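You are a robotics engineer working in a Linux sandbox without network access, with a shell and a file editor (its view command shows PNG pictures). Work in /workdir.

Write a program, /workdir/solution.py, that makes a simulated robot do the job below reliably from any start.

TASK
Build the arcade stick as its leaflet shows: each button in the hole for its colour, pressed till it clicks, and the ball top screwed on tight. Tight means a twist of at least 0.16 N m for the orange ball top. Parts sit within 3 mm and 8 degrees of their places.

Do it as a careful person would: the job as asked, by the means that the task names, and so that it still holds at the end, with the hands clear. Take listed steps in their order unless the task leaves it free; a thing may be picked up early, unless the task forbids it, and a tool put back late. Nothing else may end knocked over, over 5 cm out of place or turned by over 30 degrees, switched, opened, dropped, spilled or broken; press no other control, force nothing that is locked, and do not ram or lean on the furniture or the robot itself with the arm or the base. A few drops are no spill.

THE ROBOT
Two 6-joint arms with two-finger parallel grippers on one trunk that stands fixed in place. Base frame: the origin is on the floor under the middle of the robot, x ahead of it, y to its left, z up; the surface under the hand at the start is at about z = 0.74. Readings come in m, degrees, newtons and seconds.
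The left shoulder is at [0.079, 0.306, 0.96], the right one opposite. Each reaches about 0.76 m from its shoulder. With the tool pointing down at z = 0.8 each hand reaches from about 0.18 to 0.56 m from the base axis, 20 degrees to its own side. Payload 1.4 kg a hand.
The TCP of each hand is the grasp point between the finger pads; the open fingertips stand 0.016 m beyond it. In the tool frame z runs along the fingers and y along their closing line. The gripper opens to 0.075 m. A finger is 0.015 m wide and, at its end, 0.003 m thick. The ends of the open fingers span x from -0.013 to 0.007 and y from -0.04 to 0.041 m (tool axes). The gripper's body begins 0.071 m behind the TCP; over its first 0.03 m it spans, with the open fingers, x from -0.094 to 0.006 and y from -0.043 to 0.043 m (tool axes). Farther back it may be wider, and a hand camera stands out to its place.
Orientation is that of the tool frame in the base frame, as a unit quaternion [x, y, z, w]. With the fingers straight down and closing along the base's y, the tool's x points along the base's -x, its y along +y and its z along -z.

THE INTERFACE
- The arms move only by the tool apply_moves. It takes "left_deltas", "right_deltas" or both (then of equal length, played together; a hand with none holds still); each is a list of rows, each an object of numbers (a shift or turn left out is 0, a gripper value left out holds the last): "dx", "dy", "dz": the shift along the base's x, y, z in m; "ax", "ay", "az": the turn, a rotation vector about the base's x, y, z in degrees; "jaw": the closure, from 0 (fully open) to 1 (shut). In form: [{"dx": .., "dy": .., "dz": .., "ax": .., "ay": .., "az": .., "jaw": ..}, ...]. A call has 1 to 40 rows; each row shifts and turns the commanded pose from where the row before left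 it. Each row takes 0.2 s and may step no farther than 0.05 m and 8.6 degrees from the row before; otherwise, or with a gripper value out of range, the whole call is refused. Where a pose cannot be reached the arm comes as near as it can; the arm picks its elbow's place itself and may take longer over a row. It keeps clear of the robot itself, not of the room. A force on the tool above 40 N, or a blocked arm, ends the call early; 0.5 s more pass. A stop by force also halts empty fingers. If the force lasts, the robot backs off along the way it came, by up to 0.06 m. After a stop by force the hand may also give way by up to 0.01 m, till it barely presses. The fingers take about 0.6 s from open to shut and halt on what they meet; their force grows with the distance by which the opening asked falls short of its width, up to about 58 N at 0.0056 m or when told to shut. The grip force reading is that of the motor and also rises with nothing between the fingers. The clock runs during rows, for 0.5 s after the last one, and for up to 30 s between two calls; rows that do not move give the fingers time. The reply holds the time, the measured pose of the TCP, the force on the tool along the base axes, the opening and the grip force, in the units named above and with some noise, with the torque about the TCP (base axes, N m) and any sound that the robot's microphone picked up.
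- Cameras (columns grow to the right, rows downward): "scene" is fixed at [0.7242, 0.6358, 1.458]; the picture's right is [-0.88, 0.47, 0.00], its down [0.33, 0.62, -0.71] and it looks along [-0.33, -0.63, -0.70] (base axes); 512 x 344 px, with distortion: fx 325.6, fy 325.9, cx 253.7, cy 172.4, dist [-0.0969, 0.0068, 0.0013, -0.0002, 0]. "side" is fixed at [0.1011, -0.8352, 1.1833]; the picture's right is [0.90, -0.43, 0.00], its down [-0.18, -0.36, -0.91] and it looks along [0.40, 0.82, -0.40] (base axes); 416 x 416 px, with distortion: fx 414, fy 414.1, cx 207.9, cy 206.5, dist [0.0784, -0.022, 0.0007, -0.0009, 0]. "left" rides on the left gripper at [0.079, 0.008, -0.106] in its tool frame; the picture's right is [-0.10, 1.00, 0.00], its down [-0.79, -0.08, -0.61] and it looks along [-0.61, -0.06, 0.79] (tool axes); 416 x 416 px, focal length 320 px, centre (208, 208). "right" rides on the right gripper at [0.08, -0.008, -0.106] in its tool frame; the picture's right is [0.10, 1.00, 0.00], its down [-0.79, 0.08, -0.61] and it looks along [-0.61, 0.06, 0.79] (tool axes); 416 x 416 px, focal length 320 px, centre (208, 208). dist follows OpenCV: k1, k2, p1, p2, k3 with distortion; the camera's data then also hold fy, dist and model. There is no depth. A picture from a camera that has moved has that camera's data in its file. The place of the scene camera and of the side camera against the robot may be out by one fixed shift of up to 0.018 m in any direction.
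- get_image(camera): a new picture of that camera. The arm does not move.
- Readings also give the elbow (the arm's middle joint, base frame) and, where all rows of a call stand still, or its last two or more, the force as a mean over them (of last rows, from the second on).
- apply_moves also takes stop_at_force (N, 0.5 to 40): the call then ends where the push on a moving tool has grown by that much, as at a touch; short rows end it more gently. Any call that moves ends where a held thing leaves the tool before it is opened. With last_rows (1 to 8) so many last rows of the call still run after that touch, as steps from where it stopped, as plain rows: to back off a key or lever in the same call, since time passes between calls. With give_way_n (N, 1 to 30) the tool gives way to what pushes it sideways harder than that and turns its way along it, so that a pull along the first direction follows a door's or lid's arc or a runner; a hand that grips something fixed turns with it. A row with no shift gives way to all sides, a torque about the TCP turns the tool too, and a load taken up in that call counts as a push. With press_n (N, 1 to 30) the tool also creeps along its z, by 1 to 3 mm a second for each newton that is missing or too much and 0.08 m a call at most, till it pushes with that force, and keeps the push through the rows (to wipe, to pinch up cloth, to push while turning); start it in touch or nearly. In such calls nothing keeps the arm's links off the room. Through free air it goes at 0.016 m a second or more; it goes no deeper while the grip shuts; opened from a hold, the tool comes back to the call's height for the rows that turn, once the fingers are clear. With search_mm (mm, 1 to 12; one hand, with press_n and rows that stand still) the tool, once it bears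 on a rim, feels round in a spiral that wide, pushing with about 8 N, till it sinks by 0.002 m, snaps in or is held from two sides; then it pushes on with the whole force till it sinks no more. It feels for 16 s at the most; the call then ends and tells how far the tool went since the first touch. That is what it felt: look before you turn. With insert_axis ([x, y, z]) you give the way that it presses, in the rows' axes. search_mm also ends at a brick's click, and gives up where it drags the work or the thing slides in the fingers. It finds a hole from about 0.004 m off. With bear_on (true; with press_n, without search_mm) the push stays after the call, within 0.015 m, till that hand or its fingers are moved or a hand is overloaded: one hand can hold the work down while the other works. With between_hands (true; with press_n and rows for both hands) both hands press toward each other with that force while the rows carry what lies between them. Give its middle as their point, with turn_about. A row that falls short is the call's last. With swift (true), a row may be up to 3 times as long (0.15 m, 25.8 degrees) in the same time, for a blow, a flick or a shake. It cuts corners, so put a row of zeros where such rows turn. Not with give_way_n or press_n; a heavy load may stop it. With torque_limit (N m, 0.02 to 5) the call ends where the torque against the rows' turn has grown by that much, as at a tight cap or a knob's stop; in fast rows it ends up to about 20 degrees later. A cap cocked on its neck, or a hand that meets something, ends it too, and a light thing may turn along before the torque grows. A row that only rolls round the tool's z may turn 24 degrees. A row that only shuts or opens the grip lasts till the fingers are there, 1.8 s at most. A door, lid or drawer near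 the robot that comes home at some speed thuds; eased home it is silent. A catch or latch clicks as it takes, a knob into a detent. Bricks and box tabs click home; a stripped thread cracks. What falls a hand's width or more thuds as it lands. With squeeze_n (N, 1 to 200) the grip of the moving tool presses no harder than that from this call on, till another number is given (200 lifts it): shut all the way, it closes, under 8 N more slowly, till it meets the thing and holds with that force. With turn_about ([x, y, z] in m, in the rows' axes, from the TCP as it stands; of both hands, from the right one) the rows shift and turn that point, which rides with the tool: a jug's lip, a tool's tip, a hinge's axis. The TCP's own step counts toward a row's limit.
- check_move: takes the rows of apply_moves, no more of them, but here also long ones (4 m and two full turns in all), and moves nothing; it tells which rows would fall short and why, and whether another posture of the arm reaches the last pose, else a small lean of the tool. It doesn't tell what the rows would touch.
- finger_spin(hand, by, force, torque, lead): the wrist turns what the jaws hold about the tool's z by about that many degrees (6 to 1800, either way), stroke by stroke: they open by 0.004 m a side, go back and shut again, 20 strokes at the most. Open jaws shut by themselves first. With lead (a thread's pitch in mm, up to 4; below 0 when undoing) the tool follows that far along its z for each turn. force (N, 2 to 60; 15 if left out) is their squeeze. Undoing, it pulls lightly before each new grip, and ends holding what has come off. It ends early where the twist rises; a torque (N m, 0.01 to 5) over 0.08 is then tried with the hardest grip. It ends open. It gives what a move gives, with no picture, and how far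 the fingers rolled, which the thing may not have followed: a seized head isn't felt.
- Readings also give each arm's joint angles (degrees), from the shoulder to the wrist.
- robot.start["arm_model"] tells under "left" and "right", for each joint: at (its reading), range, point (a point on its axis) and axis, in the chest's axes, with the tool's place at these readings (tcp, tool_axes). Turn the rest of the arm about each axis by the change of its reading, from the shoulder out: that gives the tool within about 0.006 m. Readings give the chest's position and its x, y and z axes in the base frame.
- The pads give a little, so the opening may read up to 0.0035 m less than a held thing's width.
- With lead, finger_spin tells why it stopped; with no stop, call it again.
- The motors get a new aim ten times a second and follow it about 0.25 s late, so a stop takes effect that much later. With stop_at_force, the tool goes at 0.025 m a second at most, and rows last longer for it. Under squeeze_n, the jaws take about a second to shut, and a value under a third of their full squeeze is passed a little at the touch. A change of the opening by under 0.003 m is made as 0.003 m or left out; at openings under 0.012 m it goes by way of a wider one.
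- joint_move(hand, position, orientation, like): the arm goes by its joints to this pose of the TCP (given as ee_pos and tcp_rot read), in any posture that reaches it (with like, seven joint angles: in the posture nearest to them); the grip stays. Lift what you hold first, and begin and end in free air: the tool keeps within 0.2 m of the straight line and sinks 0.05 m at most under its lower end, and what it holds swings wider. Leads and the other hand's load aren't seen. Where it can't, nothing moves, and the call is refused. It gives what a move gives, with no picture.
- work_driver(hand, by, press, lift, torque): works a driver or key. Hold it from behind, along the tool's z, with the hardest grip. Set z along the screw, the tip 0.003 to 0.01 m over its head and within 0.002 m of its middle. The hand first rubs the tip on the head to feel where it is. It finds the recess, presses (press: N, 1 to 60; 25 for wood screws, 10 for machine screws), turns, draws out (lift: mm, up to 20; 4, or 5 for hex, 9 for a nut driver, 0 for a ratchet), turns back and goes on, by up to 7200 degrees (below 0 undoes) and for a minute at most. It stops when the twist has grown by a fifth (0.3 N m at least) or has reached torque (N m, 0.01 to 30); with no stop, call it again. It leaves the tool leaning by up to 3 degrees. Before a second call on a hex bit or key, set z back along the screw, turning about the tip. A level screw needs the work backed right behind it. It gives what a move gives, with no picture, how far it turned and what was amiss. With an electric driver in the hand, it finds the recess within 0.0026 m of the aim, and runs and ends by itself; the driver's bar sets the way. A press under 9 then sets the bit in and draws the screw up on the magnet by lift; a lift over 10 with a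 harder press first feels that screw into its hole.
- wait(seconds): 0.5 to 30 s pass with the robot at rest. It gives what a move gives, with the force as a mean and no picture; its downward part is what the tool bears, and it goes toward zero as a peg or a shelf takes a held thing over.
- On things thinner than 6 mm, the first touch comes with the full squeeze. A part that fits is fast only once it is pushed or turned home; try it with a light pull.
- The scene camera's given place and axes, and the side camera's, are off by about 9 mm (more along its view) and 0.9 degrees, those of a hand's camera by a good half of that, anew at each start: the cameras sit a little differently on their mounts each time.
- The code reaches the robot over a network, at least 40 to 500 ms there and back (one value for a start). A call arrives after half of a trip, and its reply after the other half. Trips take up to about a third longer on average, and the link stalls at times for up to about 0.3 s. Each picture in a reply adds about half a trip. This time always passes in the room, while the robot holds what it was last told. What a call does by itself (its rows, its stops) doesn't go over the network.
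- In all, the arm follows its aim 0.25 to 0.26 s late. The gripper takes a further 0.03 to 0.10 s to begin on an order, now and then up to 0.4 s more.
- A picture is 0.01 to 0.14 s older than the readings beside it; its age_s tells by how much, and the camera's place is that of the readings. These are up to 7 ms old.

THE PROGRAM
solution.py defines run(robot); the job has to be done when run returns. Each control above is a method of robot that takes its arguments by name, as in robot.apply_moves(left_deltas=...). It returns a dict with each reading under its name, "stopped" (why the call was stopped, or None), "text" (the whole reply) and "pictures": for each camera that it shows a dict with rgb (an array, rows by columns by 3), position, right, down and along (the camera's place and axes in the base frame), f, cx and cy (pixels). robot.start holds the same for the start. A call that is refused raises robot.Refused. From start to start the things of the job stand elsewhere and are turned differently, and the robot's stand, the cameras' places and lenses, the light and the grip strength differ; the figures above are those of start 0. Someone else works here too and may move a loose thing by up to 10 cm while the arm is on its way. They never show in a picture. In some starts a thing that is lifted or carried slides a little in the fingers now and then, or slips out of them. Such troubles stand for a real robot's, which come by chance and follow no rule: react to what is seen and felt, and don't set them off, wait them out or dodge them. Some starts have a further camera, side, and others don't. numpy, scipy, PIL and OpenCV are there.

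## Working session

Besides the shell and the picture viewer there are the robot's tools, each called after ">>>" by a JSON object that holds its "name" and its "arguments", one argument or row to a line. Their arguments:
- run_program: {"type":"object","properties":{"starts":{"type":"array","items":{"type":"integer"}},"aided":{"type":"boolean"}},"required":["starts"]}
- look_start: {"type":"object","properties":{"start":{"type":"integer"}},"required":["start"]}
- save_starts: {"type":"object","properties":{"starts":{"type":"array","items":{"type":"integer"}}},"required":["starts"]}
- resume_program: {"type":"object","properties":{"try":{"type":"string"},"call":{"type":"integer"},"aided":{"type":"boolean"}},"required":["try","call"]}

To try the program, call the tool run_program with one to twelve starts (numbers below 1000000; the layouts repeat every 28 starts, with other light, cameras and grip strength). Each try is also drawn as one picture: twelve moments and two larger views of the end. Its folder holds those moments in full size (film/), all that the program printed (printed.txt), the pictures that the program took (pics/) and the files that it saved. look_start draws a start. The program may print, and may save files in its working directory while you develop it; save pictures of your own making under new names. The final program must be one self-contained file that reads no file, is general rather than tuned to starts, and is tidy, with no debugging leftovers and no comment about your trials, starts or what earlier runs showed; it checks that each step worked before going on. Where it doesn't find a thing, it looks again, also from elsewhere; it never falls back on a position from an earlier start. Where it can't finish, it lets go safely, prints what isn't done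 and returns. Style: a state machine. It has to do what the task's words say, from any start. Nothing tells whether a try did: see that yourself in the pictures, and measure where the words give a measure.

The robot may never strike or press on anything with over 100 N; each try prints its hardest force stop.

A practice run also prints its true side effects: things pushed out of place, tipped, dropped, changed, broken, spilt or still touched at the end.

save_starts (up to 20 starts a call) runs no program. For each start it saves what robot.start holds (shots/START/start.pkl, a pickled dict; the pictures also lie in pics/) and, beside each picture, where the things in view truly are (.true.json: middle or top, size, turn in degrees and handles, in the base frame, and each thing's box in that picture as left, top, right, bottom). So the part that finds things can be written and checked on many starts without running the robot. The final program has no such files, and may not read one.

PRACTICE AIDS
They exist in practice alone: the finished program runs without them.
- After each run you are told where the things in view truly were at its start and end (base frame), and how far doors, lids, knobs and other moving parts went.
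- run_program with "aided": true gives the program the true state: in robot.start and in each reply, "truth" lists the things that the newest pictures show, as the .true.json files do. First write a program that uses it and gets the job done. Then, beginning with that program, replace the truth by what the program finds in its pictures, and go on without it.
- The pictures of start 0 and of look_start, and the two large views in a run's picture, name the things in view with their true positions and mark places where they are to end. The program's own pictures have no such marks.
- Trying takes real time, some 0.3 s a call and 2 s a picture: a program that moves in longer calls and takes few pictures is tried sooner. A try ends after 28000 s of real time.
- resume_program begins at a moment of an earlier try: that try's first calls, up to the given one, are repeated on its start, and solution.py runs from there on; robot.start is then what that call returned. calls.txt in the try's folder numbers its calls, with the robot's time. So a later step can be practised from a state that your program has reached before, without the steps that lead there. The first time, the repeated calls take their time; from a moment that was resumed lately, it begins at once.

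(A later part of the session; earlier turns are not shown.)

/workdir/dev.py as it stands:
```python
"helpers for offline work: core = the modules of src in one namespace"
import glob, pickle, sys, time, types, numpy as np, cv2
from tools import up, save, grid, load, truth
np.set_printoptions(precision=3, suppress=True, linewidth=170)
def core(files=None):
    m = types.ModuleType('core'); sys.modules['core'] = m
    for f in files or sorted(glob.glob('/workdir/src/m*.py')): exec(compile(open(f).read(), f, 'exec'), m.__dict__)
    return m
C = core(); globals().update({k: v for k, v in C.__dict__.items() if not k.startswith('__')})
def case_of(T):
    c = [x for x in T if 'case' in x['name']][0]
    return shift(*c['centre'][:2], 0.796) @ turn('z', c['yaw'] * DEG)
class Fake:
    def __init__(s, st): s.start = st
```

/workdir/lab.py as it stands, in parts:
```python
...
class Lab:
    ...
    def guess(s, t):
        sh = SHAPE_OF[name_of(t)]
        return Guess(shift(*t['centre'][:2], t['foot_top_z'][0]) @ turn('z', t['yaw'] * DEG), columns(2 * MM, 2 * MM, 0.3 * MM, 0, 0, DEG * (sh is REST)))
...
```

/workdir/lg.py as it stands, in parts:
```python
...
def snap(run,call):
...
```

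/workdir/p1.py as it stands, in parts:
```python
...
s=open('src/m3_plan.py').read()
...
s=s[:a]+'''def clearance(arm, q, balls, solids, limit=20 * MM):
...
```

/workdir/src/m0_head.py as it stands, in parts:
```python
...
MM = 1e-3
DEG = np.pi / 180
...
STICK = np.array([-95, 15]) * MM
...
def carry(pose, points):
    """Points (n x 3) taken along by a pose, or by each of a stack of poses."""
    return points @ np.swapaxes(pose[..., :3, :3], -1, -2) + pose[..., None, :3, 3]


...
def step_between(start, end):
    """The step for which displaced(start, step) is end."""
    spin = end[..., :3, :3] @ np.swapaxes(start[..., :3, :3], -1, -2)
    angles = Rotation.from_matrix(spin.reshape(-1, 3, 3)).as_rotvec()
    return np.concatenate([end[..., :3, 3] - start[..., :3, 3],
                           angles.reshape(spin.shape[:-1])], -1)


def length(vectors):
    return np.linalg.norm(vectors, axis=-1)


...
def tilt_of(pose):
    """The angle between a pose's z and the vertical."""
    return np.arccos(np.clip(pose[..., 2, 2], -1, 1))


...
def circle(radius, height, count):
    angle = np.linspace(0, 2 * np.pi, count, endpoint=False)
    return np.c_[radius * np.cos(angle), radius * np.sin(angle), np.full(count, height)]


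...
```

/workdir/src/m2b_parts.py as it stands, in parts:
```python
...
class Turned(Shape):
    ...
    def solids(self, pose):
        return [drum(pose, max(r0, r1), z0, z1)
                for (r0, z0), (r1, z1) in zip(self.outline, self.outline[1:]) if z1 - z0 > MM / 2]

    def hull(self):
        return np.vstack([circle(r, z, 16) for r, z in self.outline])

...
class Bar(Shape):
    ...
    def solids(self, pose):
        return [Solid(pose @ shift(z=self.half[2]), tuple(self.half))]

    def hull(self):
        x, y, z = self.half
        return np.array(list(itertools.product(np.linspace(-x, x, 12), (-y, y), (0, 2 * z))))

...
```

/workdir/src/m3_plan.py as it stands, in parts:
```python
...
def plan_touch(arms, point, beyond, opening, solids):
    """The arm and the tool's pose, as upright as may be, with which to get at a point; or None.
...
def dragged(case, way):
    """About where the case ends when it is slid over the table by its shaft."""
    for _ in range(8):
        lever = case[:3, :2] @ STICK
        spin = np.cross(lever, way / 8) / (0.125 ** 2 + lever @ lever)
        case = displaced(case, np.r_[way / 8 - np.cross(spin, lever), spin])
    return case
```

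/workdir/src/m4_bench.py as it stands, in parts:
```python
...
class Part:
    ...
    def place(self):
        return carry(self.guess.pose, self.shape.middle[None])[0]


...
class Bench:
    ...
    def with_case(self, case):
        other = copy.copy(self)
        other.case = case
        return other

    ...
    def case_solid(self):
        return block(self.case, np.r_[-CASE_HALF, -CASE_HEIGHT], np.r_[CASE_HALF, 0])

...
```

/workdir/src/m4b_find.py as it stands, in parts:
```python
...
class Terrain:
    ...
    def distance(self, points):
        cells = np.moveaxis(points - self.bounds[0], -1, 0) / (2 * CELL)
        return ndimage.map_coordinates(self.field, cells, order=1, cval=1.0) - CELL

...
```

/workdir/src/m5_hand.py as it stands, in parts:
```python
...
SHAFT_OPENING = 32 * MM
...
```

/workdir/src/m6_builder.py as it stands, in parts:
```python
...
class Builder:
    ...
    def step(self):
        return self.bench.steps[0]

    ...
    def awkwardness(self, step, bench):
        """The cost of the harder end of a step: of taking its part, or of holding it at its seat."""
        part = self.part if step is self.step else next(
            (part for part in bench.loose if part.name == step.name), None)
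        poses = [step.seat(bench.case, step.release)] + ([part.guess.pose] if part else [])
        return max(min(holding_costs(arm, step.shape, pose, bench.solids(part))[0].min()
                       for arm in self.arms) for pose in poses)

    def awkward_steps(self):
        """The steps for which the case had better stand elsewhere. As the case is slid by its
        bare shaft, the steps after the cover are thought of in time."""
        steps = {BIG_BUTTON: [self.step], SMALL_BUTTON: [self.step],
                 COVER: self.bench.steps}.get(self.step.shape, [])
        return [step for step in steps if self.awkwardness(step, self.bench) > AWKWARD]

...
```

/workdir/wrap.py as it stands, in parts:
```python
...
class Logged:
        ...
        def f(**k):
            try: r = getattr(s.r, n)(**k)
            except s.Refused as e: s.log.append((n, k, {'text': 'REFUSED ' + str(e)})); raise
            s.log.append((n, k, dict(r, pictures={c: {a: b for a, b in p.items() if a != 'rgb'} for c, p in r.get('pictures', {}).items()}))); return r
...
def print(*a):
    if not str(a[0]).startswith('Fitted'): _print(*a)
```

```bash
cd /workdir && cat wrap.py && cat lg.py && sed -n 305,318p src/m5_hand.py && sed -n 1,32p src/m6_builder.py
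```

```text
import pickle, time, traceback, io, os
np.set_printoptions(precision=2, suppress=True, linewidth=170)
mm = lambda d: (np.array(d) * 1e3).round(1)
class Logged:
    def __init__(s, robot): s.r = robot; s.start = robot.start; s.Refused = robot.Refused; s.log = [('start', None, robot.start)]; s.off = 0
    def __getattr__(s, n):
        def f(**k):
            try: r = getattr(s.r, n)(**k)
            except s.Refused as e: s.log.append((n, k, {'text': 'REFUSED ' + str(e)})); raise
            s.log.append((n, k, dict(r, pictures={c: {a: b for a, b in p.items() if a != 'rgb'} for c, p in r.get('pictures', {}).items()}))); return r
        return f
    def n(s): return len(s.log) - 1 + s.off
    def dump(s): pickle.dump(s.log, open('log.pkl', 'wb'))
def name_of(t):
    n = t['name']
    return n.replace('small ', '').replace('arcade ', '') if 'button' in n else next((k for k in ('shaft cover', 'dust washer', 'ball top', 'palm rest') if k in n), None)
SHARED = STEPS + [BIG_BUTTON, SMALL_BUTTON, COVER, WASHER, BALL, REST, BIG_BUTTON.head, SMALL_BUTTON.head, BOARD]
class Pk(pickle.Pickler):
    def persistent_id(s, o):
        if isinstance(o, Link): return 'link'
        if isinstance(o, type) and o.__module__ == Link.__module__: return o.__name__
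        if isinstance(o, (Step, Shape)): return next(k for k, x in enumerate(SHARED) if x is o)
class Up(pickle.Unpickler):
    def persistent_load(s, k): return s.link if k == 'link' else globals()[k] if isinstance(k, str) else SHARED[k]
def freeze(o): f = io.BytesIO(); Pk(f).dump(o); return f.getvalue()
def thaw(b, link): u = Up(io.BytesIO(b)); u.link = link; return u.load()
FITS, TRACE, SNAPS = [], [], {}
def note(*a): TRACE.append('%d %s' % (ROBOT.n(), ' '.join(map(str, a))))
_look = Hand.look
def look(s): v = _look(s); v.n = ROBOT.n(); return v
Hand.look = look
_fit_part = fit_part
def fit_part(view, shape, guess, draws=30, blur=np.zeros((6, 0))):
    f = _fit_part(view, shape, guess, draws, blur)
    if STATE not in ('take_stock',): FITS.append(dict(i=getattr(view, 'n', 0), side=view.arm.side, state=STATE, pose=view.pose, tool=view.tool, opening=view.opening, shape=next(k for k, x in enumerate(SHARED) if x is shape), guess=(guess.pose, guess.doubt), blur=blur, draws=draws, fit=f.pose, doubt=f.doubt, seen=f.seen, score=f.score, surprise=f.surprise))
    return f
STATE = ''
_has = has_colour
def has_colour(view, points, colour, bg):
    r = _has(view, points, colour, bg)
    inside = cv2.fillConvexPoly(0 * view.hidden, cv2.convexHull(np.int32(view.project(points))), 1); around = cv2.dilate(inside, np.ones((25, 25))) - inside
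    inside, around = (view.rgb[mask > view.hidden] for mask in (inside, around))
    if len(inside) and len(around): logs = np.log(np.median(inside, 0) + 8); note('   colour', colour, r, (logs[::2] - logs[1]).round(2), '%.2f' % (logs.mean() - np.log(np.percentile(around, 30) + 8)))
    return r
_follow = Arm.follow
def follow(s, path, **k):
    r = _follow(s, path, **k)
    if r and 'torque_limit' in k:
        T = ROBOT.get_image(camera='scene').get('truth') or []
        note('   stop', r[:60], [(t['yaw'], t['foot_top_z'][0]) for t in T if 'ball' in t['name'] or 'case' in t['name']]); YAWS.append([t['yaw'] for t in T if 'ball' in t['name']])
    return r
Arm.follow = follow; YAWS = []
def traced(name):
    f = getattr(Builder, name)
    def g(s):
        global STATE
        STATE = name; n0, t0, k0 = ROBOT.n(), time.time(), len(FITS)
        if name in ('choose', 'secure', 'recover', 'bring', 'plan') or name == 'take_stock':
            d = dict(s.__dict__, views=[]); tr = s.bench.terrain
            if tr is not None:
                if not hasattr(tr, 'key'): tr.key = len(SNAPS); SNAPS['terrain', tr.key] = freeze(tr)
                s.bench.terrain = tr.key
            SNAPS[n0, name] = freeze(d); s.bench.terrain = tr
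        out = ''
        try: return f(s)
        except Exception as e: out = 'SETBACK ' + str(e)[:150]; raise
        finally:
            if name == 'plan' and s.transfer and not out: out = '%s cost %.1f lean %.0f %s' % (s.transfer.arm.side, s.transfer.cost, 180 - tilt_of(s.transfer.take) / DEG, 'direct' if s.transfer.spot is None else 'spot')
            if name == 'choose' and s.bench.steps: out = '=== ' + s.step.name + ' ' + out
            if ROBOT.n() > n0 or out: TRACE.append('%d-%d %s %.0fs %s %s' % (n0, ROBOT.n(), name, time.time() - t0, ' '.join('%.2f/%.1f' % (x['score'], x['surprise']) for x in FITS[k0:][-6:]), out))
    setattr(Builder, name, g)
for n in 'look_around find_case calibrate take_stock choose study plan make_room pick hand_over put_aside bring inspect secure press screw tick_off recover reassess search finish'.split(): traced(n)
def verdict(b):
    T = b.link.call('get_image', camera='scene').get('truth')
    if not T: return 'no truth'
    if 'side' in ROBOT.start['pictures']: T = T + b.link.call('get_image', camera='side')['truth']
    c = next(t for t in T if 'case' in t['name']); case = shift(*c['centre'][:2], 0.796) @ turn('z', c['yaw'] * DEG); bad = []; worst = 0
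    for st in STEPS:
        want = st.seat(case)[:3, 3] + st.shape.height / 2 * UP
        L = [(length(t['centre'] - want), t['tilt']) for t in T if name_of(t) == st.name]
        d, tilt = min(L, default=(9, 0))
        if d > 0.0032 or min(tilt, 180 - tilt) > 6: bad.append('%s %.0f/%d' % (st.name, d * 1e3, tilt))
        else: worst = max(worst, d)
    return 'off: %s; worst of the rest %.1f' % (bad, worst * 1e3)
def run(robot):
    global ROBOT
    R = ROBOT = Logged(robot); t0 = time.time(); b = None
    try:
        b = main(R)
        print('calls', R.n(), 'clock %.0f' % b.link.state['clock'], 'real %.0f' % (time.time() - t0), 'setbacks', dict(b.setbacks), verdict(b), YAWS[-5:])
    finally:
        R.dump(); pickle.dump(FITS, open('fits.pkl', 'wb')); pickle.dump(SNAPS, open('snaps.pkl', 'wb')); open('trace.txt', 'w').write('\n'.join(TRACE) + '\n')
def resumed(R, run, call, name):
    S = pickle.load(open(f'/workdir/runs/{run}/snaps.pkl', 'rb')); first = pickle.load(open(f'/workdir/runs/{run}/log.pkl', 'rb'))[0][2]
    now = R.start; R.start = {**first, **now, 'pictures': first['pictures']}; R.log[0] = ('start', None, R.start); R.off = call
    b = Builder.__new__(Builder); link = Link(R); b.__dict__.update(thaw(S[call, name], link))
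    if b.bench.terrain is not None: b.bench.terrain = thaw(S['terrain', b.bench.terrain], link); del b.bench.terrain.key; t = b.bench.terrain; t.bounds = np.r_[MAP_CORNER, TABLE] + np.outer([0, 2 * CELL], t.field.shape)
    if b.bench.rack is not None and b.bench.rack.ndim == 1: b.bench.rack = shift(*b.bench.rack)
    for h in b.hands: h.__dict__.setdefault('target', None)
    return b
def go(b, state):
    first = b.look_around
    def once(): del b.look_around; return state
    b.look_around = once; b.run()
_print = print
def print(*a):
    if not str(a[0]).startswith('Fitted'): _print(*a)
from dev import *
import json
SHARED = STEPS + [BIG_BUTTON, SMALL_BUTTON, COVER, WASHER, BALL, REST, BIG_BUTTON.head, SMALL_BUTTON.head, BOARD]
def rdir(run):
    run=str(run); return sorted(glob.glob('/workdir/runs/%s*'%run if '_' not in run else '/workdir/runs/'+run))[0]
def log(run): return pickle.load(open(rdir(run)+'/log.pkl','rb'))
def extra(r): return [l.split('; the commanded')[0] for l in r['text'].split('\n') if not l.startswith(('clock','left_','right_','chest')) and 'joints allow' not in l]
import functools,os
@functools.cache
def picmap(run):
    F=sorted((f for f in glob.glob(rdir(run)+'/pics/*.png') if not os.path.basename(f).startswith('000')),key=lambda f:int(os.path.basename(f).split('_')[0]))
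    N=[int(l.split()[0]) for l in open(rdir(run)+'/calls.txt') if 'get_image' in l]
    return dict(zip(N[::-1],F[::-1]))
def picture(run,i):
    f=picmap(run)[i]; return dict(json.load(open(f[:-3]+'json')),rgb=cv2.imread(f)[...,::-1].copy())
def pics(run,idx,k=1,crop=None,cols=4,name='v/a.png',gamma=0.7):
    ims=[]
    for i in idx:
        im=picture(run,i)['rgb']
        if crop: im=im[crop[1]:crop[3],crop[0]:crop[2]]
        im=(255*(up(im,k)/255.).clip(0,1)**gamma).astype(np.uint8); cv2.putText(im,str(i),(4,16),0,0.6,(255,255,0),2); ims.append(im)
    save(name,grid(ims,cols))
class FakeArm:
    def __init__(s,m): s.m=m
    def mount(s): return s.m
def fits(run,a=0,b=10**6):
    F=[d for d in pickle.load(open(rdir(run)+'/fits.pkl','rb')) if a<=d['i']<=b]; P={}
    for d in F:
        P.setdefault(d['i'],None); P[d['i']]=P[d['i']] or picture(run,d['i'])
        v=View(P[d['i']]); v.pose=d['pose']; v.opening=d['opening']; v.arm=FakeArm(invert(d['tool'])@d['pose'])
        v.hide((carry(d['tool'],p) for p in hand_pieces(v.opening)),1); d['view']=v; d['shape']=SHARED[d['shape']]
    return F
def draw(v,shape,pose,size=300,txt='',half=None,dots=True):
    P=v.project(carry(pose,shape.hull())).clip(0,415); c=(P.min(0)+P.max(0))/2; half=half or max((P.max(0)-P.min(0)).max()*0.75,12); k=size/2/half
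    M=np.array([[k,0,size/2-k*c[0]],[0,k,size/2-k*c[1]]]); im=cv2.warpAffine(v.rgb,M,(size,size),flags=cv2.INTER_CUBIC)
    im=(255*(im/max(np.percentile(im,98),1)).clip(0,1)**0.7).astype(np.uint8)
    if dots:
      for u in seen_edges(v,shape,pose)[1]: cv2.circle(im,tuple(np.rint((M@np.r_[u,1])*8).astype(int)),8,(255,0,255),-1,shift=3)
    im=np.ascontiguousarray(im[::-1,::-1]); cv2.putText(im,txt,(3,14),0,0.45,(0,255,255),1); return im
def showfits(F,size=220,cols=7,name='v/a.png',**k):
    save(name,grid([draw(d['view'],d['shape'],d['seen'],size,'%d %s s%.2f u%.1f'%(d['i'],d['state'][:4],d['score'],d['surprise']),**k) for d in F],cols))
import io
class Up(pickle.Unpickler):
    def persistent_load(s,k): return s.link if k=='link' else getattr(C,k) if isinstance(k,str) else SHARED[k]
def thaw(b,link): u=Up(io.BytesIO(b)); u.link=link; return u.load()
def snap(run,call):
    "the builder at the last snapshot at or before the call"
    S=pickle.load(open(rdir(run)+'/snaps.pkl','rb')); L=log(run); link=Link(Fake(L[0][2]))
    key=[k for k in S if k[0]!='terrain' and k[0]<=call][-1]
    for x in L[1:key[0]+1]: link.state.update(x[2])
    b=Builder.__new__(Builder); b.__dict__.update(thaw(S[key],link))
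    if b.bench.terrain is not None: b.bench.terrain=thaw(S['terrain',b.bench.terrain],link); t=b.bench.terrain; t.bounds=np.r_[MAP_CORNER,TABLE]+np.outer([0,2*CELL],t.field.shape)
    if b.bench.rack is not None and b.bench.rack.ndim==1: b.bench.rack=shift(*b.bench.rack)
    b.L,b.run_name=L,run; return b
def view_at(b,i):
    side=b.L[i][1]['camera']
    for x in b.L[1:i]: b.link.state.update(x[2])
    v=View(picture(b.run_name,i),b.hands[SIDES.index(side)].arm); v.n=i; return v
if __name__=='__main__':
    cmd,run,a,b=sys.argv[1],sys.argv[2],int(sys.argv[3]),int(sys.argv[4])
    if cmd=='fits':
        F=fits(run,a,b); best={}
        for d in F:
            if d['i'] not in best or d['score']>best[d['i']]['score']: best[d['i']]=d
        showfits(F if len(F)<=14 else list(best.values())[:28])
    if cmd=='pics': pics(run,[i for i in range(a,b+1) if i in picmap(run)][:12])
    if cmd=='calls':
        L=log(run); off=int(sys.argv[5]) if len(sys.argv)>5 else 0
        for i in range(a,b+1):
            n,k,r=L[i-off]
            if n=='apply_moves':
                h='left' if 'left_deltas' in k else 'right'; rows=k[h+'_deltas']
                print(i,h[0],len(rows),'d',np.round([1e3*sum(x[c] for x in rows) for c in ('dx','dy','dz')],1),'jaw %.2f'%rows[0]['jaw'] if 'jaw' in rows[0] else '','p',np.round(np.array(r.get(h+'_ee_pos',0))*1e3,1),'F',r.get(h+'_wrist_force'),'Tz',r.get(h+'_ft_torque',[0]*3)[2],'w %.1f'%(1e3*r.get(h+'_gripper_width',0)),*extra(r))
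            else: print(i,n,*extra(r)[:1]*(n!='get_image'))
        for force in np.arange(0, 20, 1.5):
            self.expect(arm.bear((shift(*way) @ start)[None], force * unit(way), stride=3 * MM))
            if (arm.pose - start)[:3, 3] @ unit(way) > length(way) - 2 * MM:
                break
        self.expect(arm.grip(SHAFT_OPENING))
        self.rise()


def squared(shape, inside):
    """The guess at a part in the tool's frame, once the pads have centred and squared it."""
    middle, rotation = carry(inside.pose, shape.middle[None])[0], inside.pose[:3, :3]
    across = rotation @ unit(rotation[1] * shape.faces)
    swing = transfer(middle, inside.pose[:3, 3]) @ np.r_[0, -middle[1], 0, np.cross(across, [0, 1, 0])]
    return Guess(displaced(inside.pose, swing), inside.doubt * np.c_[[1, 0, 1, 1, 1, 1]])


# ---------------------------------------------------------------------------------------------
# The state machine

ROUGH_SPREAD = np.array([20 * MM, 20 * MM, 0, 0, 0, 4 * DEG])    # of a first guess at the case's pose
ROUGH_DOUBT = columns(*ROUGH_SPREAD)
RING_MIDDLES = np.array([(*middle, 0) for middle, _ in RINGS])
MOST_SETBACKS = 9          # in one step
AWKWARD = 11               # the cost of a hold from which on it pays to slide the case
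MOST_SLIDES = 3            # in one step
MOST_SHIFT, MOST_SWING = 41 * MM, 18 * DEG      # of the case, from where it stood


def levelled(case):
    return shift(*case[:2, 3], TABLE + CASE_HEIGHT) @ turn('z', bearing(case[:3, 0]))


class Builder:
    """Each state is a method that returns the next state."""

    def __init__(self, robot):
        self.link, self.bench = Link(robot), Bench()
        self.hands = [Hand(Arm(self.link, side), self.bench) for side in SIDES]
        self.hand = self.hands[0]          # the one at work
        self.views, self.surveys = [], 0
        self.home = None                   # where the case stood before it was slid
        self.part = self.transfer = self.focus = None
        self.touched = False               # whether the step's part has been brought to its seat
        self.setbacks, self.insertions, self.slides = Counter(), Counter(), Counter()

    def run(self):
```

```bash
cd /workdir && grep -n "plan\|make_room\|===" runs/033_start9/trace.txt | tail -32 | cut -c1-170; echo; grep -n "=== ball" runs/033_start21/trace.txt | head -3; awk '/=== dust washer/{f=1} f' runs/033_start21/trace.txt | grep -v colour | head -60 | cut -c1-170
```

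```text
72:249-249 plan 1s  left cost 5.9 lean 25 direct
82:275-275 choose 0s  === blue button 
83:275-275 plan 2s  right cost 4.1 lean 5 direct
93:297-297 choose 0s  === red button 
94:297-297 plan 3s  right cost 12.2 lean 10 direct
104:319-319 choose 0s  === yellow button 
105:319-319 plan 4s  right cost 4.0 lean 15 direct
115:341-341 choose 0s  === shaft cover 
117:346-346 plan 1s  right cost 4.0 lean 15 direct
118:346-346 plan 1s  left cost 3.8 lean 15 direct
129:370-370 choose 0s  === dust washer 
131:374-374 plan 0s  left cost 10.1 lean 25 direct
141:394-394 choose 0s  === ball top 
143:402-402 plan 0s  SETBACK the ball top is out of reach
147:417-417 choose 0s  === ball top 
149:427-427 plan 0s  SETBACK the ball top is out of reach
153:440-440 choose 0s  === ball top 
155:450-450 plan 0s  SETBACK the ball top is out of reach
159:463-463 choose 0s  === ball top 
161:472-472 plan 0s  SETBACK the ball top is out of reach
165:486-486 choose 0s  === ball top 
167:494-494 plan 0s  SETBACK the ball top is out of reach
171:507-507 choose 0s  === ball top 
173:515-515 plan 0s  SETBACK the ball top is out of reach
177:529-529 choose 0s  === ball top 
179:537-537 plan 0s  SETBACK the ball top is out of reach
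183:551-551 choose 0s  === ball top 
185:561-561 plan 0s  SETBACK the ball top is out of reach
189:574-574 choose 0s  === ball top 
191:583-583 plan 0s  SETBACK the ball top is out of reach
195:596-596 choose 0s  === ball top 
197:604-604 plan 0s  SETBACK the ball top is out of reach

142:421-421 choose 0s  === ball top 
147:447-447 choose 0s  === ball top 
160:533-533 choose 0s  === ball top 
373-373 choose 0s  === dust washer 
373-377 study 8s 0.79/2.9 0.93/1.8 0.79/3.1 0.61/0.9 0.15/2.0 0.40/4.2 
377-377 plan 3s  left cost 2.9 lean 0 direct
377-386 pick 6s 0.92/0.5 0.89/0.5 0.75/0.4 
386-411 bring 29s 0.53/4.5 0.79/1.7 0.70/0.4 0.69/0.6 SETBACK the dust washer does not go in
411-412 recover 1s  
412-420 bring 4s 0.82/0.9 
420-421 inspect 1s 0.91/1.1 0.91/1.8 
421-421 choose 0s  === ball top 
421-431 study 7s 0.69/0.6 0.90/0.3 0.87/0.5 0.87/0.5 0.69/0.4 0.90/0.3 
431-431 plan 4s  left cost 23.5 lean 5 spot
431-440 pick 5s  
440-447 hand_over 7s 0.69/1.2 
447-447 choose 0s  === ball top 
447-456 study 7s 0.69/0.9 0.66/0.3 0.88/0.5 0.86/0.2 0.70/0.6 0.66/0.2 
456-456 plan 1s  left cost 0.7 lean 0 direct
456-465 pick 4s 0.86/1.1 0.86/0.9 0.74/0.7 
465-493 bring 36s 0.71/0.9 0.73/0.9 0.70/0.9 SETBACK the ball top does not go in
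493-495 recover 1s  
495-523 bring 37s 0.67/1.0 0.66/0.9 0.69/0.9 SETBACK the ball top does not go in
523-525 recover 1s  
525-531 put_aside 5s 0.71/1.0 
531-533 reassess 2s  
533-533 choose 0s  === ball top 
533-543 study 7s 0.86/0.1 0.65/0.5 0.78/1.3 0.75/0.8 0.65/0.5 0.86/0.1 
543-543 plan 0s  left cost 0.7 lean 0 direct
543-552 pick 4s 0.82/0.6 0.85/1.3 0.80/0.8 
552-580 bring 35s 0.63/2.5 0.64/2.5 0.63/2.7 SETBACK the ball top does not go in
580-582 recover 1s  
582-610 bring 35s 0.62/2.6 0.63/2.6 0.63/2.7 SETBACK the ball top does not go in
610-612 recover 1s  
612-618 put_aside 5s 0.74/2.6 
618-620 reassess 1s  
620-620 choose 0s  === ball top 
620-630 study 6s 0.81/2.0 0.88/1.8 0.80/1.7 0.76/0.2 0.88/0.4 0.88/1.7 
630-630 plan 0s  left cost 0.8 lean 0 direct
630-639 pick 4s 0.81/0.9 0.82/1.1 0.81/1.2 
639-667 bring 33s 0.71/0.9 0.70/0.4 0.72/0.3 SETBACK the ball top does not go in
667-669 recover 1s  
669-697 bring 33s 0.57/0.6 0.57/0.5 0.63/1.5 SETBACK the ball top does not go in
697-699 recover 1s  
699-705 put_aside 6s 0.73/0.4 
705-707 reassess 1s  
707-707 choose 0s  === ball top 
707-716 study 5s 0.82/2.1 0.73/0.4 0.81/1.8 0.72/0.3 0.77/0.2 0.77/0.8 
716-716 plan 0s  left cost 1.0 lean 0 direct
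716-725 pick 4s 0.79/0.5 0.84/1.4 0.81/0.7 
725-753 bring 34s 0.69/1.2 0.71/1.3 0.69/1.4 SETBACK the ball top does not go in
753-755 recover 1s  
755-783 bring 41s 0.63/1.5 0.62/1.5 0.61/1.5 SETBACK the ball top does not go in
783-785 recover 1s  
785-791 put_aside 7s 0.76/1.4 
791-793 reassess 2s  
793-793 choose 0s  === ball top 
793-802 study 6s 0.76/0.5 0.66/1.1 0.81/1.4 0.77/0.5 0.88/0.1 0.70/0.7 
802-802 plan 0s  left cost 1.2 lean 0 direct
802-811 pick 5s 0.82/0.5 0.81/1.1 0.81/1.4 
811-839 bring 35s 0.76/1.4 0.72/1.4 0.79/1.4 SETBACK the ball top does not go in
839-841 recover 1s  
841-869 bring 36s 0.69/1.4 0.69/1.4 0.67/1.4 SETBACK the ball top does not go in
```

```bash
cd /workdir && cat src/m4b_find.py
```

```text
# ---------------------------------------------------------------------------------------------
# Finding the loose parts, and what else is on the table

# Colours, as log(red / green) and log(blue / green), with their spreads.
TINTS = {'red': (1.25, -0.4, 0.4, 0.4), 'yellow': (0.23, -1.7, 0.2, 0.65),
         'green': (-0.7, -0.8, 0.4, 0.4), 'blue': (-0.35, 0.55, 0.35, 0.35),
         'purple': (0.6, 0.7, 0.3, 0.4), 'orange': (0.75, -1.5, 0.2, 0.6),
         'white': (0.04, -0.1, 0.13, 0.22), 'black': (0.18, -0.28, 0.35, 0.5),
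         'wood': (0.23, -0.42, 0.13, 0.22), 'brown': (0.3, -0.22, 0.2, 0.25)}

# For each kind of part: its colour, the height at which to look for it, the radius of a spot
# that it fills, and a radius beyond it (mm).
LOOKS = {**{f'{colour} button': (colour, 20, 11, 28)
            for colour in ('red', 'yellow', 'green', 'blue', 'purple', 'white')},
         'ball top': ('orange', 20, 11, 28), 'dust washer': ('white', 11, 20, 32),
         'shaft cover': ('black', 11, 8, 24), 'palm rest': ('brown', 11, 0, 0)}

PATCH = CELL * np.moveaxis(np.mgrid[-28:29, -28:29], 0, -1)


def averaged(image, region):
    """For each cell of a map, its mean over a region of the PATCH round that cell."""
    margin = min(np.argwhere(region).min(), len(region) - 1 - np.argwhere(region).max())
    kernel = np.float32(region[margin:len(region) - margin, margin:len(region) - margin])
    return cv2.filter2D(np.float32(image), -1, kernel / kernel.sum(), borderType=cv2.BORDER_CONSTANT)


def ring(inner, outer):
    return (length(PATCH) >= inner) & (length(PATCH) <= outer)


def likeness(logs, shown, colour):
    """How much (up to 1) a map, given by the logarithms of its colours, shows a colour."""
    if colour == 'brown':
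        return np.clip(logs @ [5, -10, 5], -1, 0.5)
    red, blue, red_spread, blue_spread = TINTS[colour]
    like = np.exp(-((logs[..., 0] - logs[..., 1] - red) / red_spread) ** 2
                  - ((logs[..., 2] - logs[..., 1] - blue) / blue_spread) ** 2)
    if colour in ('white', 'black'):
        light, around = logs[..., 2] if colour == 'white' else logs.max(2), ring(25 * MM, 45 * MM)
        contrast = light - averaged(light * shown, around) / (averaged(shown, around) + 1e-4)
        like = like * np.clip(2 * contrast if colour == 'white' else -1.5 * contrast - 0.3, 0, 1)
    return like


def in_sight(view, points, bench):
    """Whether the view shows points, which the case or the robot's body may hide."""
    toward = unit(view.eye - points)
    shown = view.shows(view.project(points), 3) & (toward[..., 2] > np.sin(17 * DEG))
    points, toward, clear = points[shown], toward[shown], True
    for solid in (bench.case_solid(), PLATFORM):
        for height in solid.pose[2, 3] + solid.half[2] * np.array([-0.7, 0.2, 0.95]):
            way = np.maximum(height - points[:, 2:], 0) / toward[:, 2:]
            clear = clear & (solid.distance(points + way * toward) > 0)
    shown[shown] = clear
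    return shown


def beyond_case(bench, places):
    return (abs((places - bench.case[:2, 3]) @ bench.case[:2, :2]) - CASE_HALF).max(-1)


def ground(bench, places):
    """The level of the table, or of the case's top, at places."""
    return TABLE + CASE_HEIGHT * (beyond_case(bench, places) < 0)


def colour_maps(views, bench, height, colours):
    """Maps of colours, as the views show them at a height over the ground; and where they do."""
    points = np.dstack([MAP_POINTS, ground(bench, MAP_POINTS) + height])
    sums, total = np.zeros((len(colours),) + points.shape[:2]), np.zeros(points.shape[:2])
    for view in views:
        shown = in_sight(view, points, bench)
        image = sample(cv2.GaussianBlur(view.rgb, (0, 0), 1), view.project(points), cv2.INTER_LINEAR)
        weight = shown * (0.3 / length(points - view.eye)) ** 2
        sums += [weight * likeness(np.log(image + 8), shown, colour) for colour in colours]
        total += weight
    return dict(zip(colours, sums / (total + 0.1))), total > 0


def spot_votes(image, inner, outer):
    """How much a spot stands out against all sides."""
    sector = np.rint(bearing(PATCH) / (30 * DEG)) % 12
    sides = [averaged(image, ring(outer, outer + 14 * MM) & (sector == k)) for k in range(12)]
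    return averaged(image, ring(0, inner)) - np.max(sides, 0)


def bar_votes(image, yaw):
    """How much a bar of the palm rest's size stands out against both sides."""
    local = PATCH @ turn('z', yaw)[:2, :2]
    beyond = (abs(local) - REST.half[:2]).max(-1)
    sides = [averaged(image, (beyond > 0) & (beyond < 25 * MM) & (sign * local[..., 1] > 0))
             for sign in (-1, 1)]
    return averaged(image, beyond < 0) - np.max(sides, 0)


def likely_places(views, bench, names):
    """For each kind of part, where the views seem to show it: each a place and a yaw, the best first."""
    maps = {}
    for height in {LOOKS[name][1] for name in names}:
        colours = sorted({LOOKS[name][0] for name in names if LOOKS[name][1] == height})
        maps[height], seen = colour_maps(views, bench, height * MM, colours + ['wood'])
    floor = (maps[height]['wood'] > 0.15) | ~seen | (beyond_case(bench, MAP_POINTS) < 0)
    free = ((length(MAP_POINTS[..., None, :] - ARM_BASES).min(-1) < 0.77)
            & (abs(beyond_case(bench, MAP_POINTS)) > 6 * MM))
    for solid in bench.on_case():
        free &= solid.distance(np.dstack([MAP_POINTS, np.full(free.shape, solid.pose[2, 3])])) > 4 * MM
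    holes = carry(bench.case, np.pad(np.vstack([SMALL_HOLES, BIG_HOLES]), [(0, 0), (0, 1)]))[:, :2]
    places = {}
    for name in names:
        colour, height, inner, outer = LOOKS[name]
        if inner:
            votes = spot_votes(maps[height][colour], inner * MM, outer * MM)[None]
        else:
            votes = np.array([bar_votes(maps[height][colour], yaw) for yaw in np.arange(0, 180, 5) * DEG])
        best = votes.max(0) * free * averaged(floor, ring(30 * MM, 60 * MM))
        if colour == 'black':
            best *= length(MAP_POINTS[..., None, :] - holes).min(-1) > 26 * MM
        cells = np.argwhere((best == cv2.dilate(best, np.ones((9, 9)))) & (best > 0.12))
        places[name] = [(MAP_POINTS[i, j], votes[:, i, j].argmax() * np.pi / len(votes))
                        for i, j in cells[np.argsort(-best[tuple(cells.T)])][:12]]
    return places


def unobstructed(view, bench, points, part=None):
    """The view with those things masked that stand between it and the points of a part."""
    points = points[::len(points) // 24 + 1]
    way = points[:, None] + (view.eye - points)[:, None] * np.linspace(0.12, 1, 30)[:, None] ** 1.5
    return view.without(solid.corners() for solid in bench.things(part) + [PLATFORM]
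                        if solid.distance(way).min() < 0 < solid.distance(points).mean())


def best_views(views, bench, points, count, part=None):
    """The views that show the points of a part best, taken from places apart from each other."""
    middle, chosen = points.mean(0), []
    merits = [in_sight(view, points, bench).mean() ** 2 / length(middle - view.eye) for view in views]
    for k in np.argsort(merits)[::-1]:
        if merits[k] > max(0.3 * max(merits), 0.5) and len(chosen) < count and all(
                length(views[k].eye - view.eye) > 30 * MM for view in chosen):
            view = unobstructed(views[k], bench, points, part)
            chosen += [view] * bool(view.shows(view.project(points), 2, BY_THING).mean() > 0.5)
    return chosen


def has_colour(view, points, colour, background):
    """Whether the view shows the colour within the points, rather than that of the background."""
    inside = cv2.fillConvexPoly(0 * view.hidden, cv2.convexHull(np.int32(view.project(points))), 1)
    around = cv2.dilate(inside, np.ones((25, 25))) - inside
    inside, around = (view.rgb[mask > view.hidden] for mask in (inside, around))
    if not len(inside) or not len(around):
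        return False
    logs = np.log(np.median(inside, 0) + 8)
    contrast = logs.mean() - np.log(np.percentile(around, 30) + 8)
    if colour in (background, 'black'):
        return contrast > 0 if colour == background else contrast < -0.15
    own, other = (length(logs[::2] - logs[1] - TINTS[name][:2]) for name in (colour, background))
    return own < 1.4 * other


def fit_in_views(views, shape, guess, draws):
    """Fits a part to one view after the other; its score is then the mean over the views."""
    scores = []
    for view in views:
        blur = transfer(view.eye, guess.pose[:3, 3]) @ view.arm.doubt(view.q)
        guess = fit_part(view, shape, guess, draws, blur)
        scores.append(guess.merit)
        if max(scores) < 0.2 * len(scores):
            break
    guess.score = sum(scores) / (len(views) + 0.3)
    return guess


def resting_guesses(shape, place, yaw, level):
    """The ways in which a part may lie at a place, the usual one first."""
    levels = [level + RAILS_HEIGHT, level] if shape is WASHER and level == TABLE else [level]
    ways = [(yaw, tilt, level) for level in levels for tilt in shape.stands]
    ways += [(turned, tilt, level) for tilt in shape.lies
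             for turned in np.arange(0, 180 if shape.reversible else 360, 30) * DEG]
    for turned, tilt, level in ways:
        middle = shift(*place) @ turn('z', turned) @ turn('y', tilt)
        pose = shape.resting(middle @ shift(z=-shape.height / 2), level)
        swing = 10 * DEG if tilt in shape.lies else 3 * DEG * (shape is REST)
        pivot = transfer(np.r_[place, level], pose[:3, 3])
        yield Guess(pose, pivot @ columns(6 * MM, 6 * MM, 0.5 * MM, 0, 0, swing))


def examine(views, bench, shape, place, yaw, habit, part=None):
    """How the views show a part to lie at about a place; or None.

    habit is the edge score by which the usual way of lying is preferred to the others.
    """
    guesses = list(resting_guesses(shape, place, yaw, ground(bench, place)))
    views = best_views(views, bench, carry(guesses[0].pose, shape.hull()), 3, part)
    if not views:
        return None
    fits = [fit_in_views(views, shape, guess, 6) for guess in guesses]
    for fit in fits[1:]:
        fit.score -= habit
    return max(fits, key=lambda fit: fit.score)


def find_parts(views, bench, names, habit):
    """Looks for a loose part for each of the names, and notes on the bench those that it finds."""
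    kinds = [name for name in LOOKS if name in names]
    for name, places in likely_places(views, bench, kinds).items():
        shape, count, fits = SHAPES[name], names.count(name), []
        for place, yaw in places:
            taken = [part.place for part in bench.loose] + [fit.pose[:3, 3] for fit in fits if fit.score > 0.4]
            if sum(fit.score > 0.55 for fit in fits) < count and all(
                    length(place - other[:2]) > 22 * MM for other in taken):
                fits += filter(None, [examine(views, bench, shape, place, yaw, habit)])
        fits = sorted((fit for fit in fits if fit.score > 0.38), key=lambda fit: -fit.score)
        bench.loose += [Part(name, shape, fit, 'button' in name and fit.score > 0.5 and tilt_of(fit.pose) < DEG)
                        for fit in fits[:count]]


def find_hole(views, bench, centre):
    """The direction in which the views show the hole of the ball with that centre; or None."""
    rng = np.random.default_rng(0)
    directions = unit(rng.normal(size=(6000, 3)))
    across = unit(np.cross(directions, rng.normal(size=(6000, 3))))
    rim = circle(1, 0, 8)[:, :2] @ np.stack([across, np.cross(directions, across)], 1)
    mouths = centre + BALL.middle[2] * directions
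    sums, total = 0, 0.3
    for view in views:
        fit = fit_in_views([view], BALL, Guess(shift(*centre - BALL.middle), columns(MM, MM, MM, 0, 0, 0)), 1)
        places = mouths + fit.seen[:3, 3] + BALL.middle - centre
        red = np.log(cv2.GaussianBlur(view.rgb[..., 0], (0, 0), 0.8) + 8)
        inner, outer = (sample(red, view.project(places[:, None] + radius * rim), cv2.INTER_LINEAR)
                        for radius in (1.6 * MM, 5 * MM))
        facing = (unit(view.eye - places) * directions).sum(1)
        weight = np.clip(facing - 0.3, 0, 1) * in_sight(view, places, bench) * (fit.score > 0.25)
        sums, total = sums + weight * (outer.min(1) - inner.mean(1)), total + weight
    darkness = sums / total
    if np.max(darkness) < 0.12:
        return None
    near = directions @ directions[darkness.argmax()] > np.cos(20 * DEG)
    return unit(np.maximum(darkness - darkness.max() / 2, 0) * near @ directions)


def shows_underside(views, rest):
    """Whether the views show the palm rest's grey underside where its wooden top should be."""
    top, shares = carry(rest, REST.hull() * [0.9, 0.5, 0] + REST.height * UP), []
    for view in views:
        warmth, pixels = np.log((view.rgb[..., 0] + 8) / (view.rgb[..., 2] + 8)), view.project(top)
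        shares += list(sample(warmth, pixels[None])[0][view.shows(pixels, 2)] / np.percentile(warmth, 70))
    return np.median(shares or 1) < 0.3


def along_rails(views, washer):
    """The washer's pose, turned so that its x runs along the rails on which it lies."""
    foot = shift(*washer[:2, 3], TABLE)

    def merit(yaw):
        board = foot @ turn('z', yaw) @ shift(y=-RAILS_PLACE)
        doubt = transfer(foot[:3, 3], board[:3, 3]) @ columns(MM, MM, 0, 0, 0, 3 * DEG)
        fits = [fit_part(view, BOARD, Guess(board, doubt), draws=3) for view in views]
        return sum(fit.merit for fit in fits), np.mean([
            yaw + step_between(board, fit.pose)[5] for fit in fits])

    _, yaw = max(map(merit, np.arange(0, 360, 8) * DEG))
    return shift(*washer[:3, 3]) @ turn('z', yaw)


def case_in(view, bench):
    """The case as the view shows it between what stands on it, near where it is thought to be."""
    view = view.without(solid.corners() for solid in bench.on_case())
    return fit_case(view, Guess(bench.case, columns(MM, MM, 0, 0, 0, 0.3 * DEG)))


def fit_at_seat(view, bench, step, leeway):
    """Whether the view shows a part in its seat, at most leeway short of home; and if it rather
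    shows the part hanging above that, how."""
    height = step.home + leeway / 2
    head, seat = step.shape.head, step.seat(bench.case, height)
    points = carry(seat, head.hull())
    case = case_in(view.without([points]), bench)
    if case is None or not view.shows(view.project(points), 2).mean() > 0.3:
        return False, None
    there, swing = step.seat(case.pose, height), DEG * (head is REST)
    view = unobstructed(view, bench, points)
    play = columns(*leeway / 3 * UP + (0.6 * MM if case.matched > 40 else 1.2 * MM), 0, 0, swing / 2)
    home = fit_part(view, head, Guess(there, play), draws=4)
    raised = shift(z=(step.rims[0] - height) / 2) @ there
    tilts = transfer(carry(raised, head.middle[None])[0], raised[:3, 3]) @ columns(0, 0, 0, 5 * DEG, 5 * DEG, swing)
    slack = np.c_[columns(0.8 * MM, 0.8 * MM, (step.rims[0] - height) / 3, 0, 0, 0), tilts[:, :3 * (head is not BALL)]]
    askew = fit_part(view, head, Guess(raised, slack), draws=60)
    for fit in (home, askew):
        fit.score *= has_colour(view, carry(fit.seen, head.hull()), LOOKS[step.name][0], 'white')
    if home.score > max(0.28, askew.score - 0.12) and home.surprise < 4:
        return True, None
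    askew.pose = bench.case @ invert(case.pose) @ askew.pose
    return False, askew if askew.score > 0.4 else None


def hull_of(cells):
    """The cells of the map within the convex hull of some."""
    hull = np.zeros(cells.shape, np.uint8)
    return cv2.fillConvexPoly(hull, cv2.convexHull(np.int32(np.argwhere(cells)[:, ::-1])), 1) > 0


class Terrain:
    """Where the table is bare, and how high the things that are no part of the job may be."""

    def __init__(self, views, bench):
        points = np.dstack([MAP_POINTS, np.full(MAP_POINTS.shape[:2], TABLE + 10 * MM)])
        known = np.min([solid.distance(points) for solid in bench.things()], 0) < 18 * MM
        points[..., 2] = TABLE
        wood, seen = np.zeros(known.shape), np.zeros(known.shape, bool)
        for view in views:
            view = view.without(carry(part.guess.pose, part.shape.hull()) for part in bench.loose
                                if view.frames(view.project(part.place), -40))
            shown = in_sight(view, points, bench)
            logs = np.log(sample(view.rgb, view.project(points), cv2.INTER_LINEAR) + 8)
            shown &= logs.mean(2) > 3.2
            wood, seen = np.maximum(wood, shown * likeness(logs, shown, 'wood')), seen | shown
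        labels, _ = ndimage.label(ndimage.binary_opening(ndimage.median_filter(wood, 3) > 0.4) | known)
        self.bare = labels == np.bincount(labels[known]).argmax()
        self.firm = hull_of(known)         # between things that stand on it, the table is surely there
        taken = ndimage.binary_opening(seen & ~self.bare & hull_of(self.bare))
        heights = taken * (25 * MM + 2 * CELL * ndimage.distance_transform_edt(taken))
        levels = np.arange(27) * 2 * CELL
        self.field = 2 * CELL * ndimage.distance_transform_edt(
            ndimage.maximum_filter(heights, 2)[::2, ::2, None] <= levels)
        self.bounds = np.r_[MAP_CORNER, TABLE] + np.outer([0, 2 * CELL], self.field.shape)

    def distance(self, points):
        cells = np.moveaxis(points - self.bounds[0], -1, 0) / (2 * CELL)
        return ndimage.map_coordinates(self.field, cells, order=1, cval=1.0) - CELL

    def is_bare(self, points):
        return ndimage.map_coordinates(self.bare, ((points[:, :2] - MAP_CORNER) / CELL).T, order=0)


def free_places(bench, solids, needed):
    """Places spread over the bare table, near the case, with so much room round them."""
    room = CELL * ndimage.distance_transform_edt(bench.terrain.bare)
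    points = np.dstack([MAP_POINTS, np.full(room.shape, TABLE + 10 * MM)])
    for solid in solids:
        room = np.minimum(room, solid.distance(points))
    reach = length(MAP_POINTS[..., None, :] - ARM_BASES).min(-1)
    merit = np.minimum(room, needed + 30 * MM) - 0.3 * abs(reach - 0.38) - 0.1 * beyond_case(bench, MAP_POINTS)
    merit[(room < needed) | (abs(reach - 0.4) > 0.2) | (MAP_POINTS[..., 0] < 0.2) | ~bench.terrain.firm] = -np.inf
    places = []
    while len(places) < 12 and merit.max() > -np.inf:
        places.append(MAP_POINTS[np.unravel_index(merit.argmax(), merit.shape)])
        merit[length(MAP_POINTS - places[-1]) < 80 * MM] = -np.inf
    return places


def spots_for(bench, part, lying):
    """Poses in which a part can be set down: standing, and if need be on its side."""
    shape, solids = part.shape, bench.solids(part)
    if bench.rack is not None:
        if shape is WASHER and not lying:
            return [bench.rack]
        solids.append(drum(bench.rack, 90 * MM, -0.1, 0.1))
    places = free_places(bench, solids, min(length(shape.hull()[:, :2]).max(), 55 * MM) + 25 * MM)
    ways = [(place, yaw * DEG, 0.0) for place in places for yaw in range(0, 180, 20 if shape is REST else 180)]
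    if lying:
        ways += [(place, yaw * DEG, tilt) for place in places[:3] for yaw in range(0, 360, 45)
                 for tilt in ((np.pi / 2,) if shape in (BALL, REST) else shape.lies)]
    spots = [shape.resting(shift(*place) @ turn('z', yaw) @ turn('y', tilt) @ shift(z=-shape.height / 2), TABLE)
             for place, yaw, tilt in ways]
    if shape is REST:
        line = np.linspace(-1, 1, 12)[:, None] * [REST.half[0], 0, 0] + REST.middle
        spots = [spot for spot in spots
                 if min(solid.distance(carry(spot, line)).min() for solid in solids) > 40 * MM
                 and bench.terrain.is_bare(carry(spot, line)).all()]
    return spots
```

```bash
cd /workdir && cat t36.py; cat > t40.py <<'E'
from lg import *
b=snap('033_start9',346); bench=b.bench
print([(p.name,p.place.round(3),round(tilt_of(p.guess.pose)/DEG)) for p in bench.loose])
steps=b.awkward_steps(); print([s.name for s in steps],[b.awkwardness(s,bench) for s in bench.steps])
for far in (8,18,28,38):
  row=[]
  for way in circle(far*MM,0,18):
    moved=bench.with_case(dragged(bench.case,way)); step=step_between(bench.case,moved.case)
    gap=min(moved.case_solid().distance(carry(p.guess.pose,p.shape.hull())).min() for p in bench.loose)
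    row.append('%.0f(%.0f,%.0f)'%(min(sum(b.awkwardness(s,moved) for s in steps),99),gap*1e3,length(step[3:])/DEG))
  print(far,' '.join(row))
handle = carry(bench.case, np.r_[STICK, 24 * MM][None])[0]
print(handle, plan_touch(b.arms, handle, 6 * MM, SHAFT_OPENING, bench.solids()) is None)
E
python3 t40.py
```

```text
from lg import *
for d in sorted(glob.glob('runs/031_start*')):
    run=d.split('/')[-1]
    for l in open(d+'/trace.txt'):
        if 'make_room' in l:
            a,b_=map(int,l.split()[0].split('-'))
            if a==b_: continue
            B0,B1=snap(run,a),snap(run,b_); L=B0.L
            g=[i for i in range(a,b_) if L[i][0]=='apply_moves' and L[i][1].get('squeeze_n')]
            if not g: continue
            g=g[0]; h='left' if 'left_deltas' in L[g][1] else 'right'
            e=next(i for i in range(g+1,b_+1) if L[i][0]!='apply_moves' or 'jaw' in L[i][1][h+'_deltas'][0] or i==b_)
            P=lambda i: np.array(L[i][2][h+'_ee_pos'])
            st=np.r_[STICK,0][None]; moved=(carry(B1.bench.case,st)-carry(B0.bench.case,st))[0]
            lean=180-tilt_of(rigid(Rotation.from_quat(L[g][2][h+'_tcp_rot']).as_matrix(),np.zeros(3)))/DEG
            print(run,a,B0.step.name,h,'lean %.0f'%lean,'at',P(g).round(3),'pulls',e-g-2,'hand went',((P(e-2)-P(g))*1e3).round(),'F',L[e-2][2][h+'_wrist_force'],'shaft went',(moved*1e3).round(),'case',(step_between(B0.bench.case,B1.bench.case)/[MM,MM,MM,DEG,DEG,DEG])[[0,1,5]].round(1),'model',(step_between(B0.bench.case,dragged(B0.bench.case,moved))/[MM,MM,MM,DEG,DEG,DEG])[[0,1,5]].round(1))
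[('ball top', array([ 0.665, -0.016,  0.756]), 0), ('dust washer', array([0.637, 0.173, 0.755]), 0), ('shaft cover', array([0.492, 0.107, 0.763]), 0), ('palm rest', array([0.568, 0.357, 0.749]), 0)]
['ball top'] [np.float64(0.718973067973085), np.float64(0.5582796474841448), np.float64(inf), np.float64(3.368446053081173)]
8 99(27,2) 99(26,2) 99(24,1) 99(23,1) 99(22,0) 99(23,1) 99(24,1) 99(26,2) 99(28,2) 99(31,2) 99(34,2) 99(36,1) 99(38,1) 99(35,0) 99(33,1) 99(31,1) 99(29,2) 99(27,2)
18 99(18,4) 99(19,3) 99(17,3) 99(14,1) 99(13,0) 99(13,1) 99(16,2) 99(20,3) 99(25,4) 99(31,4) 99(38,4) 99(43,3) 99(43,1) 99(37,0) 99(31,1) 99(26,3) 99(21,3) 99(19,4)
28 99(9,6) 99(11,5) 99(8,4) 99(4,2) 99(3,0) 99(4,2) 99(7,4) 99(13,5) 99(21,6) 99(31,6) 99(40,6) 99(49,4) 99(48,2) 99(39,0) 99(29,2) 99(20,4) 99(14,5) 99(10,6)
38 99(-0,8) 99(3,7) 99(-0,5) 99(-5,3) 99(-7,0) 99(-6,3) 99(-1,5) 99(6,7) 99(17,8) 99(29,8) 99(43,8) 99(55,6) 99(53,3) 99(41,0) 99(27,3) 99(15,6) 99(5,7) 99(0,8)
[0.528 0.015 0.82 ] False
```

```bash
cd /workdir && cat tt.py; python3 tt.py 033_start21 ball 420 640 | head -40; python3 lg.py pics 033_start21 421 431
```

```text
from lg import *
# tt.py RUN NAME a b: how the truth of a thing changes
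L=log(sys.argv[1]); last={}
for i in range(int(sys.argv[3]),min(int(sys.argv[4])+1,len(L))):
    T=[(t['centre'],t['yaw'],t['tilt']) for t in L[i][2].get('truth',[]) if sys.argv[2] in t['name']] if L[i][0] in('get_image','start') else []
    for t in T:
        k=str(t[0])+str(t[2])
        if k not in last: print(i,t); last[k]=1
421 ([0.292, 0.552, 0.757], 124.0, 115)
443 ([0.34, 0.156, 0.81], -133.0, 91)
449 ([0.332, 0.164, 0.757], -138.0, 89)
468 ([0.303, 0.447, 0.868], -77.0, 90)
477 ([0.304, 0.448, 0.87], -78.0, 90)
486 ([0.304, 0.448, 0.869], -79.0, 89)
498 ([0.302, 0.447, 0.868], -57.0, 89)
507 ([0.304, 0.448, 0.868], -56.0, 90)
516 ([0.304, 0.447, 0.867], -58.0, 89)
527 ([0.38, 0.628, 0.809], -61.0, 90)
533 ([0.376, 0.631, 0.757], -63.0, 89)
555 ([0.303, 0.449, 0.871], -94.0, 90)
564 ([0.304, 0.447, 0.869], -96.0, 90)
573 ([0.303, 0.448, 0.87], -95.0, 90)
594 ([0.304, 0.448, 0.869], -117.0, 90)
603 ([0.303, 0.449, 0.87], -119.0, 90)
614 ([0.381, 0.63, 0.811], -62.0, 90)
620 ([0.378, 0.63, 0.757], -65.0, 89)
```

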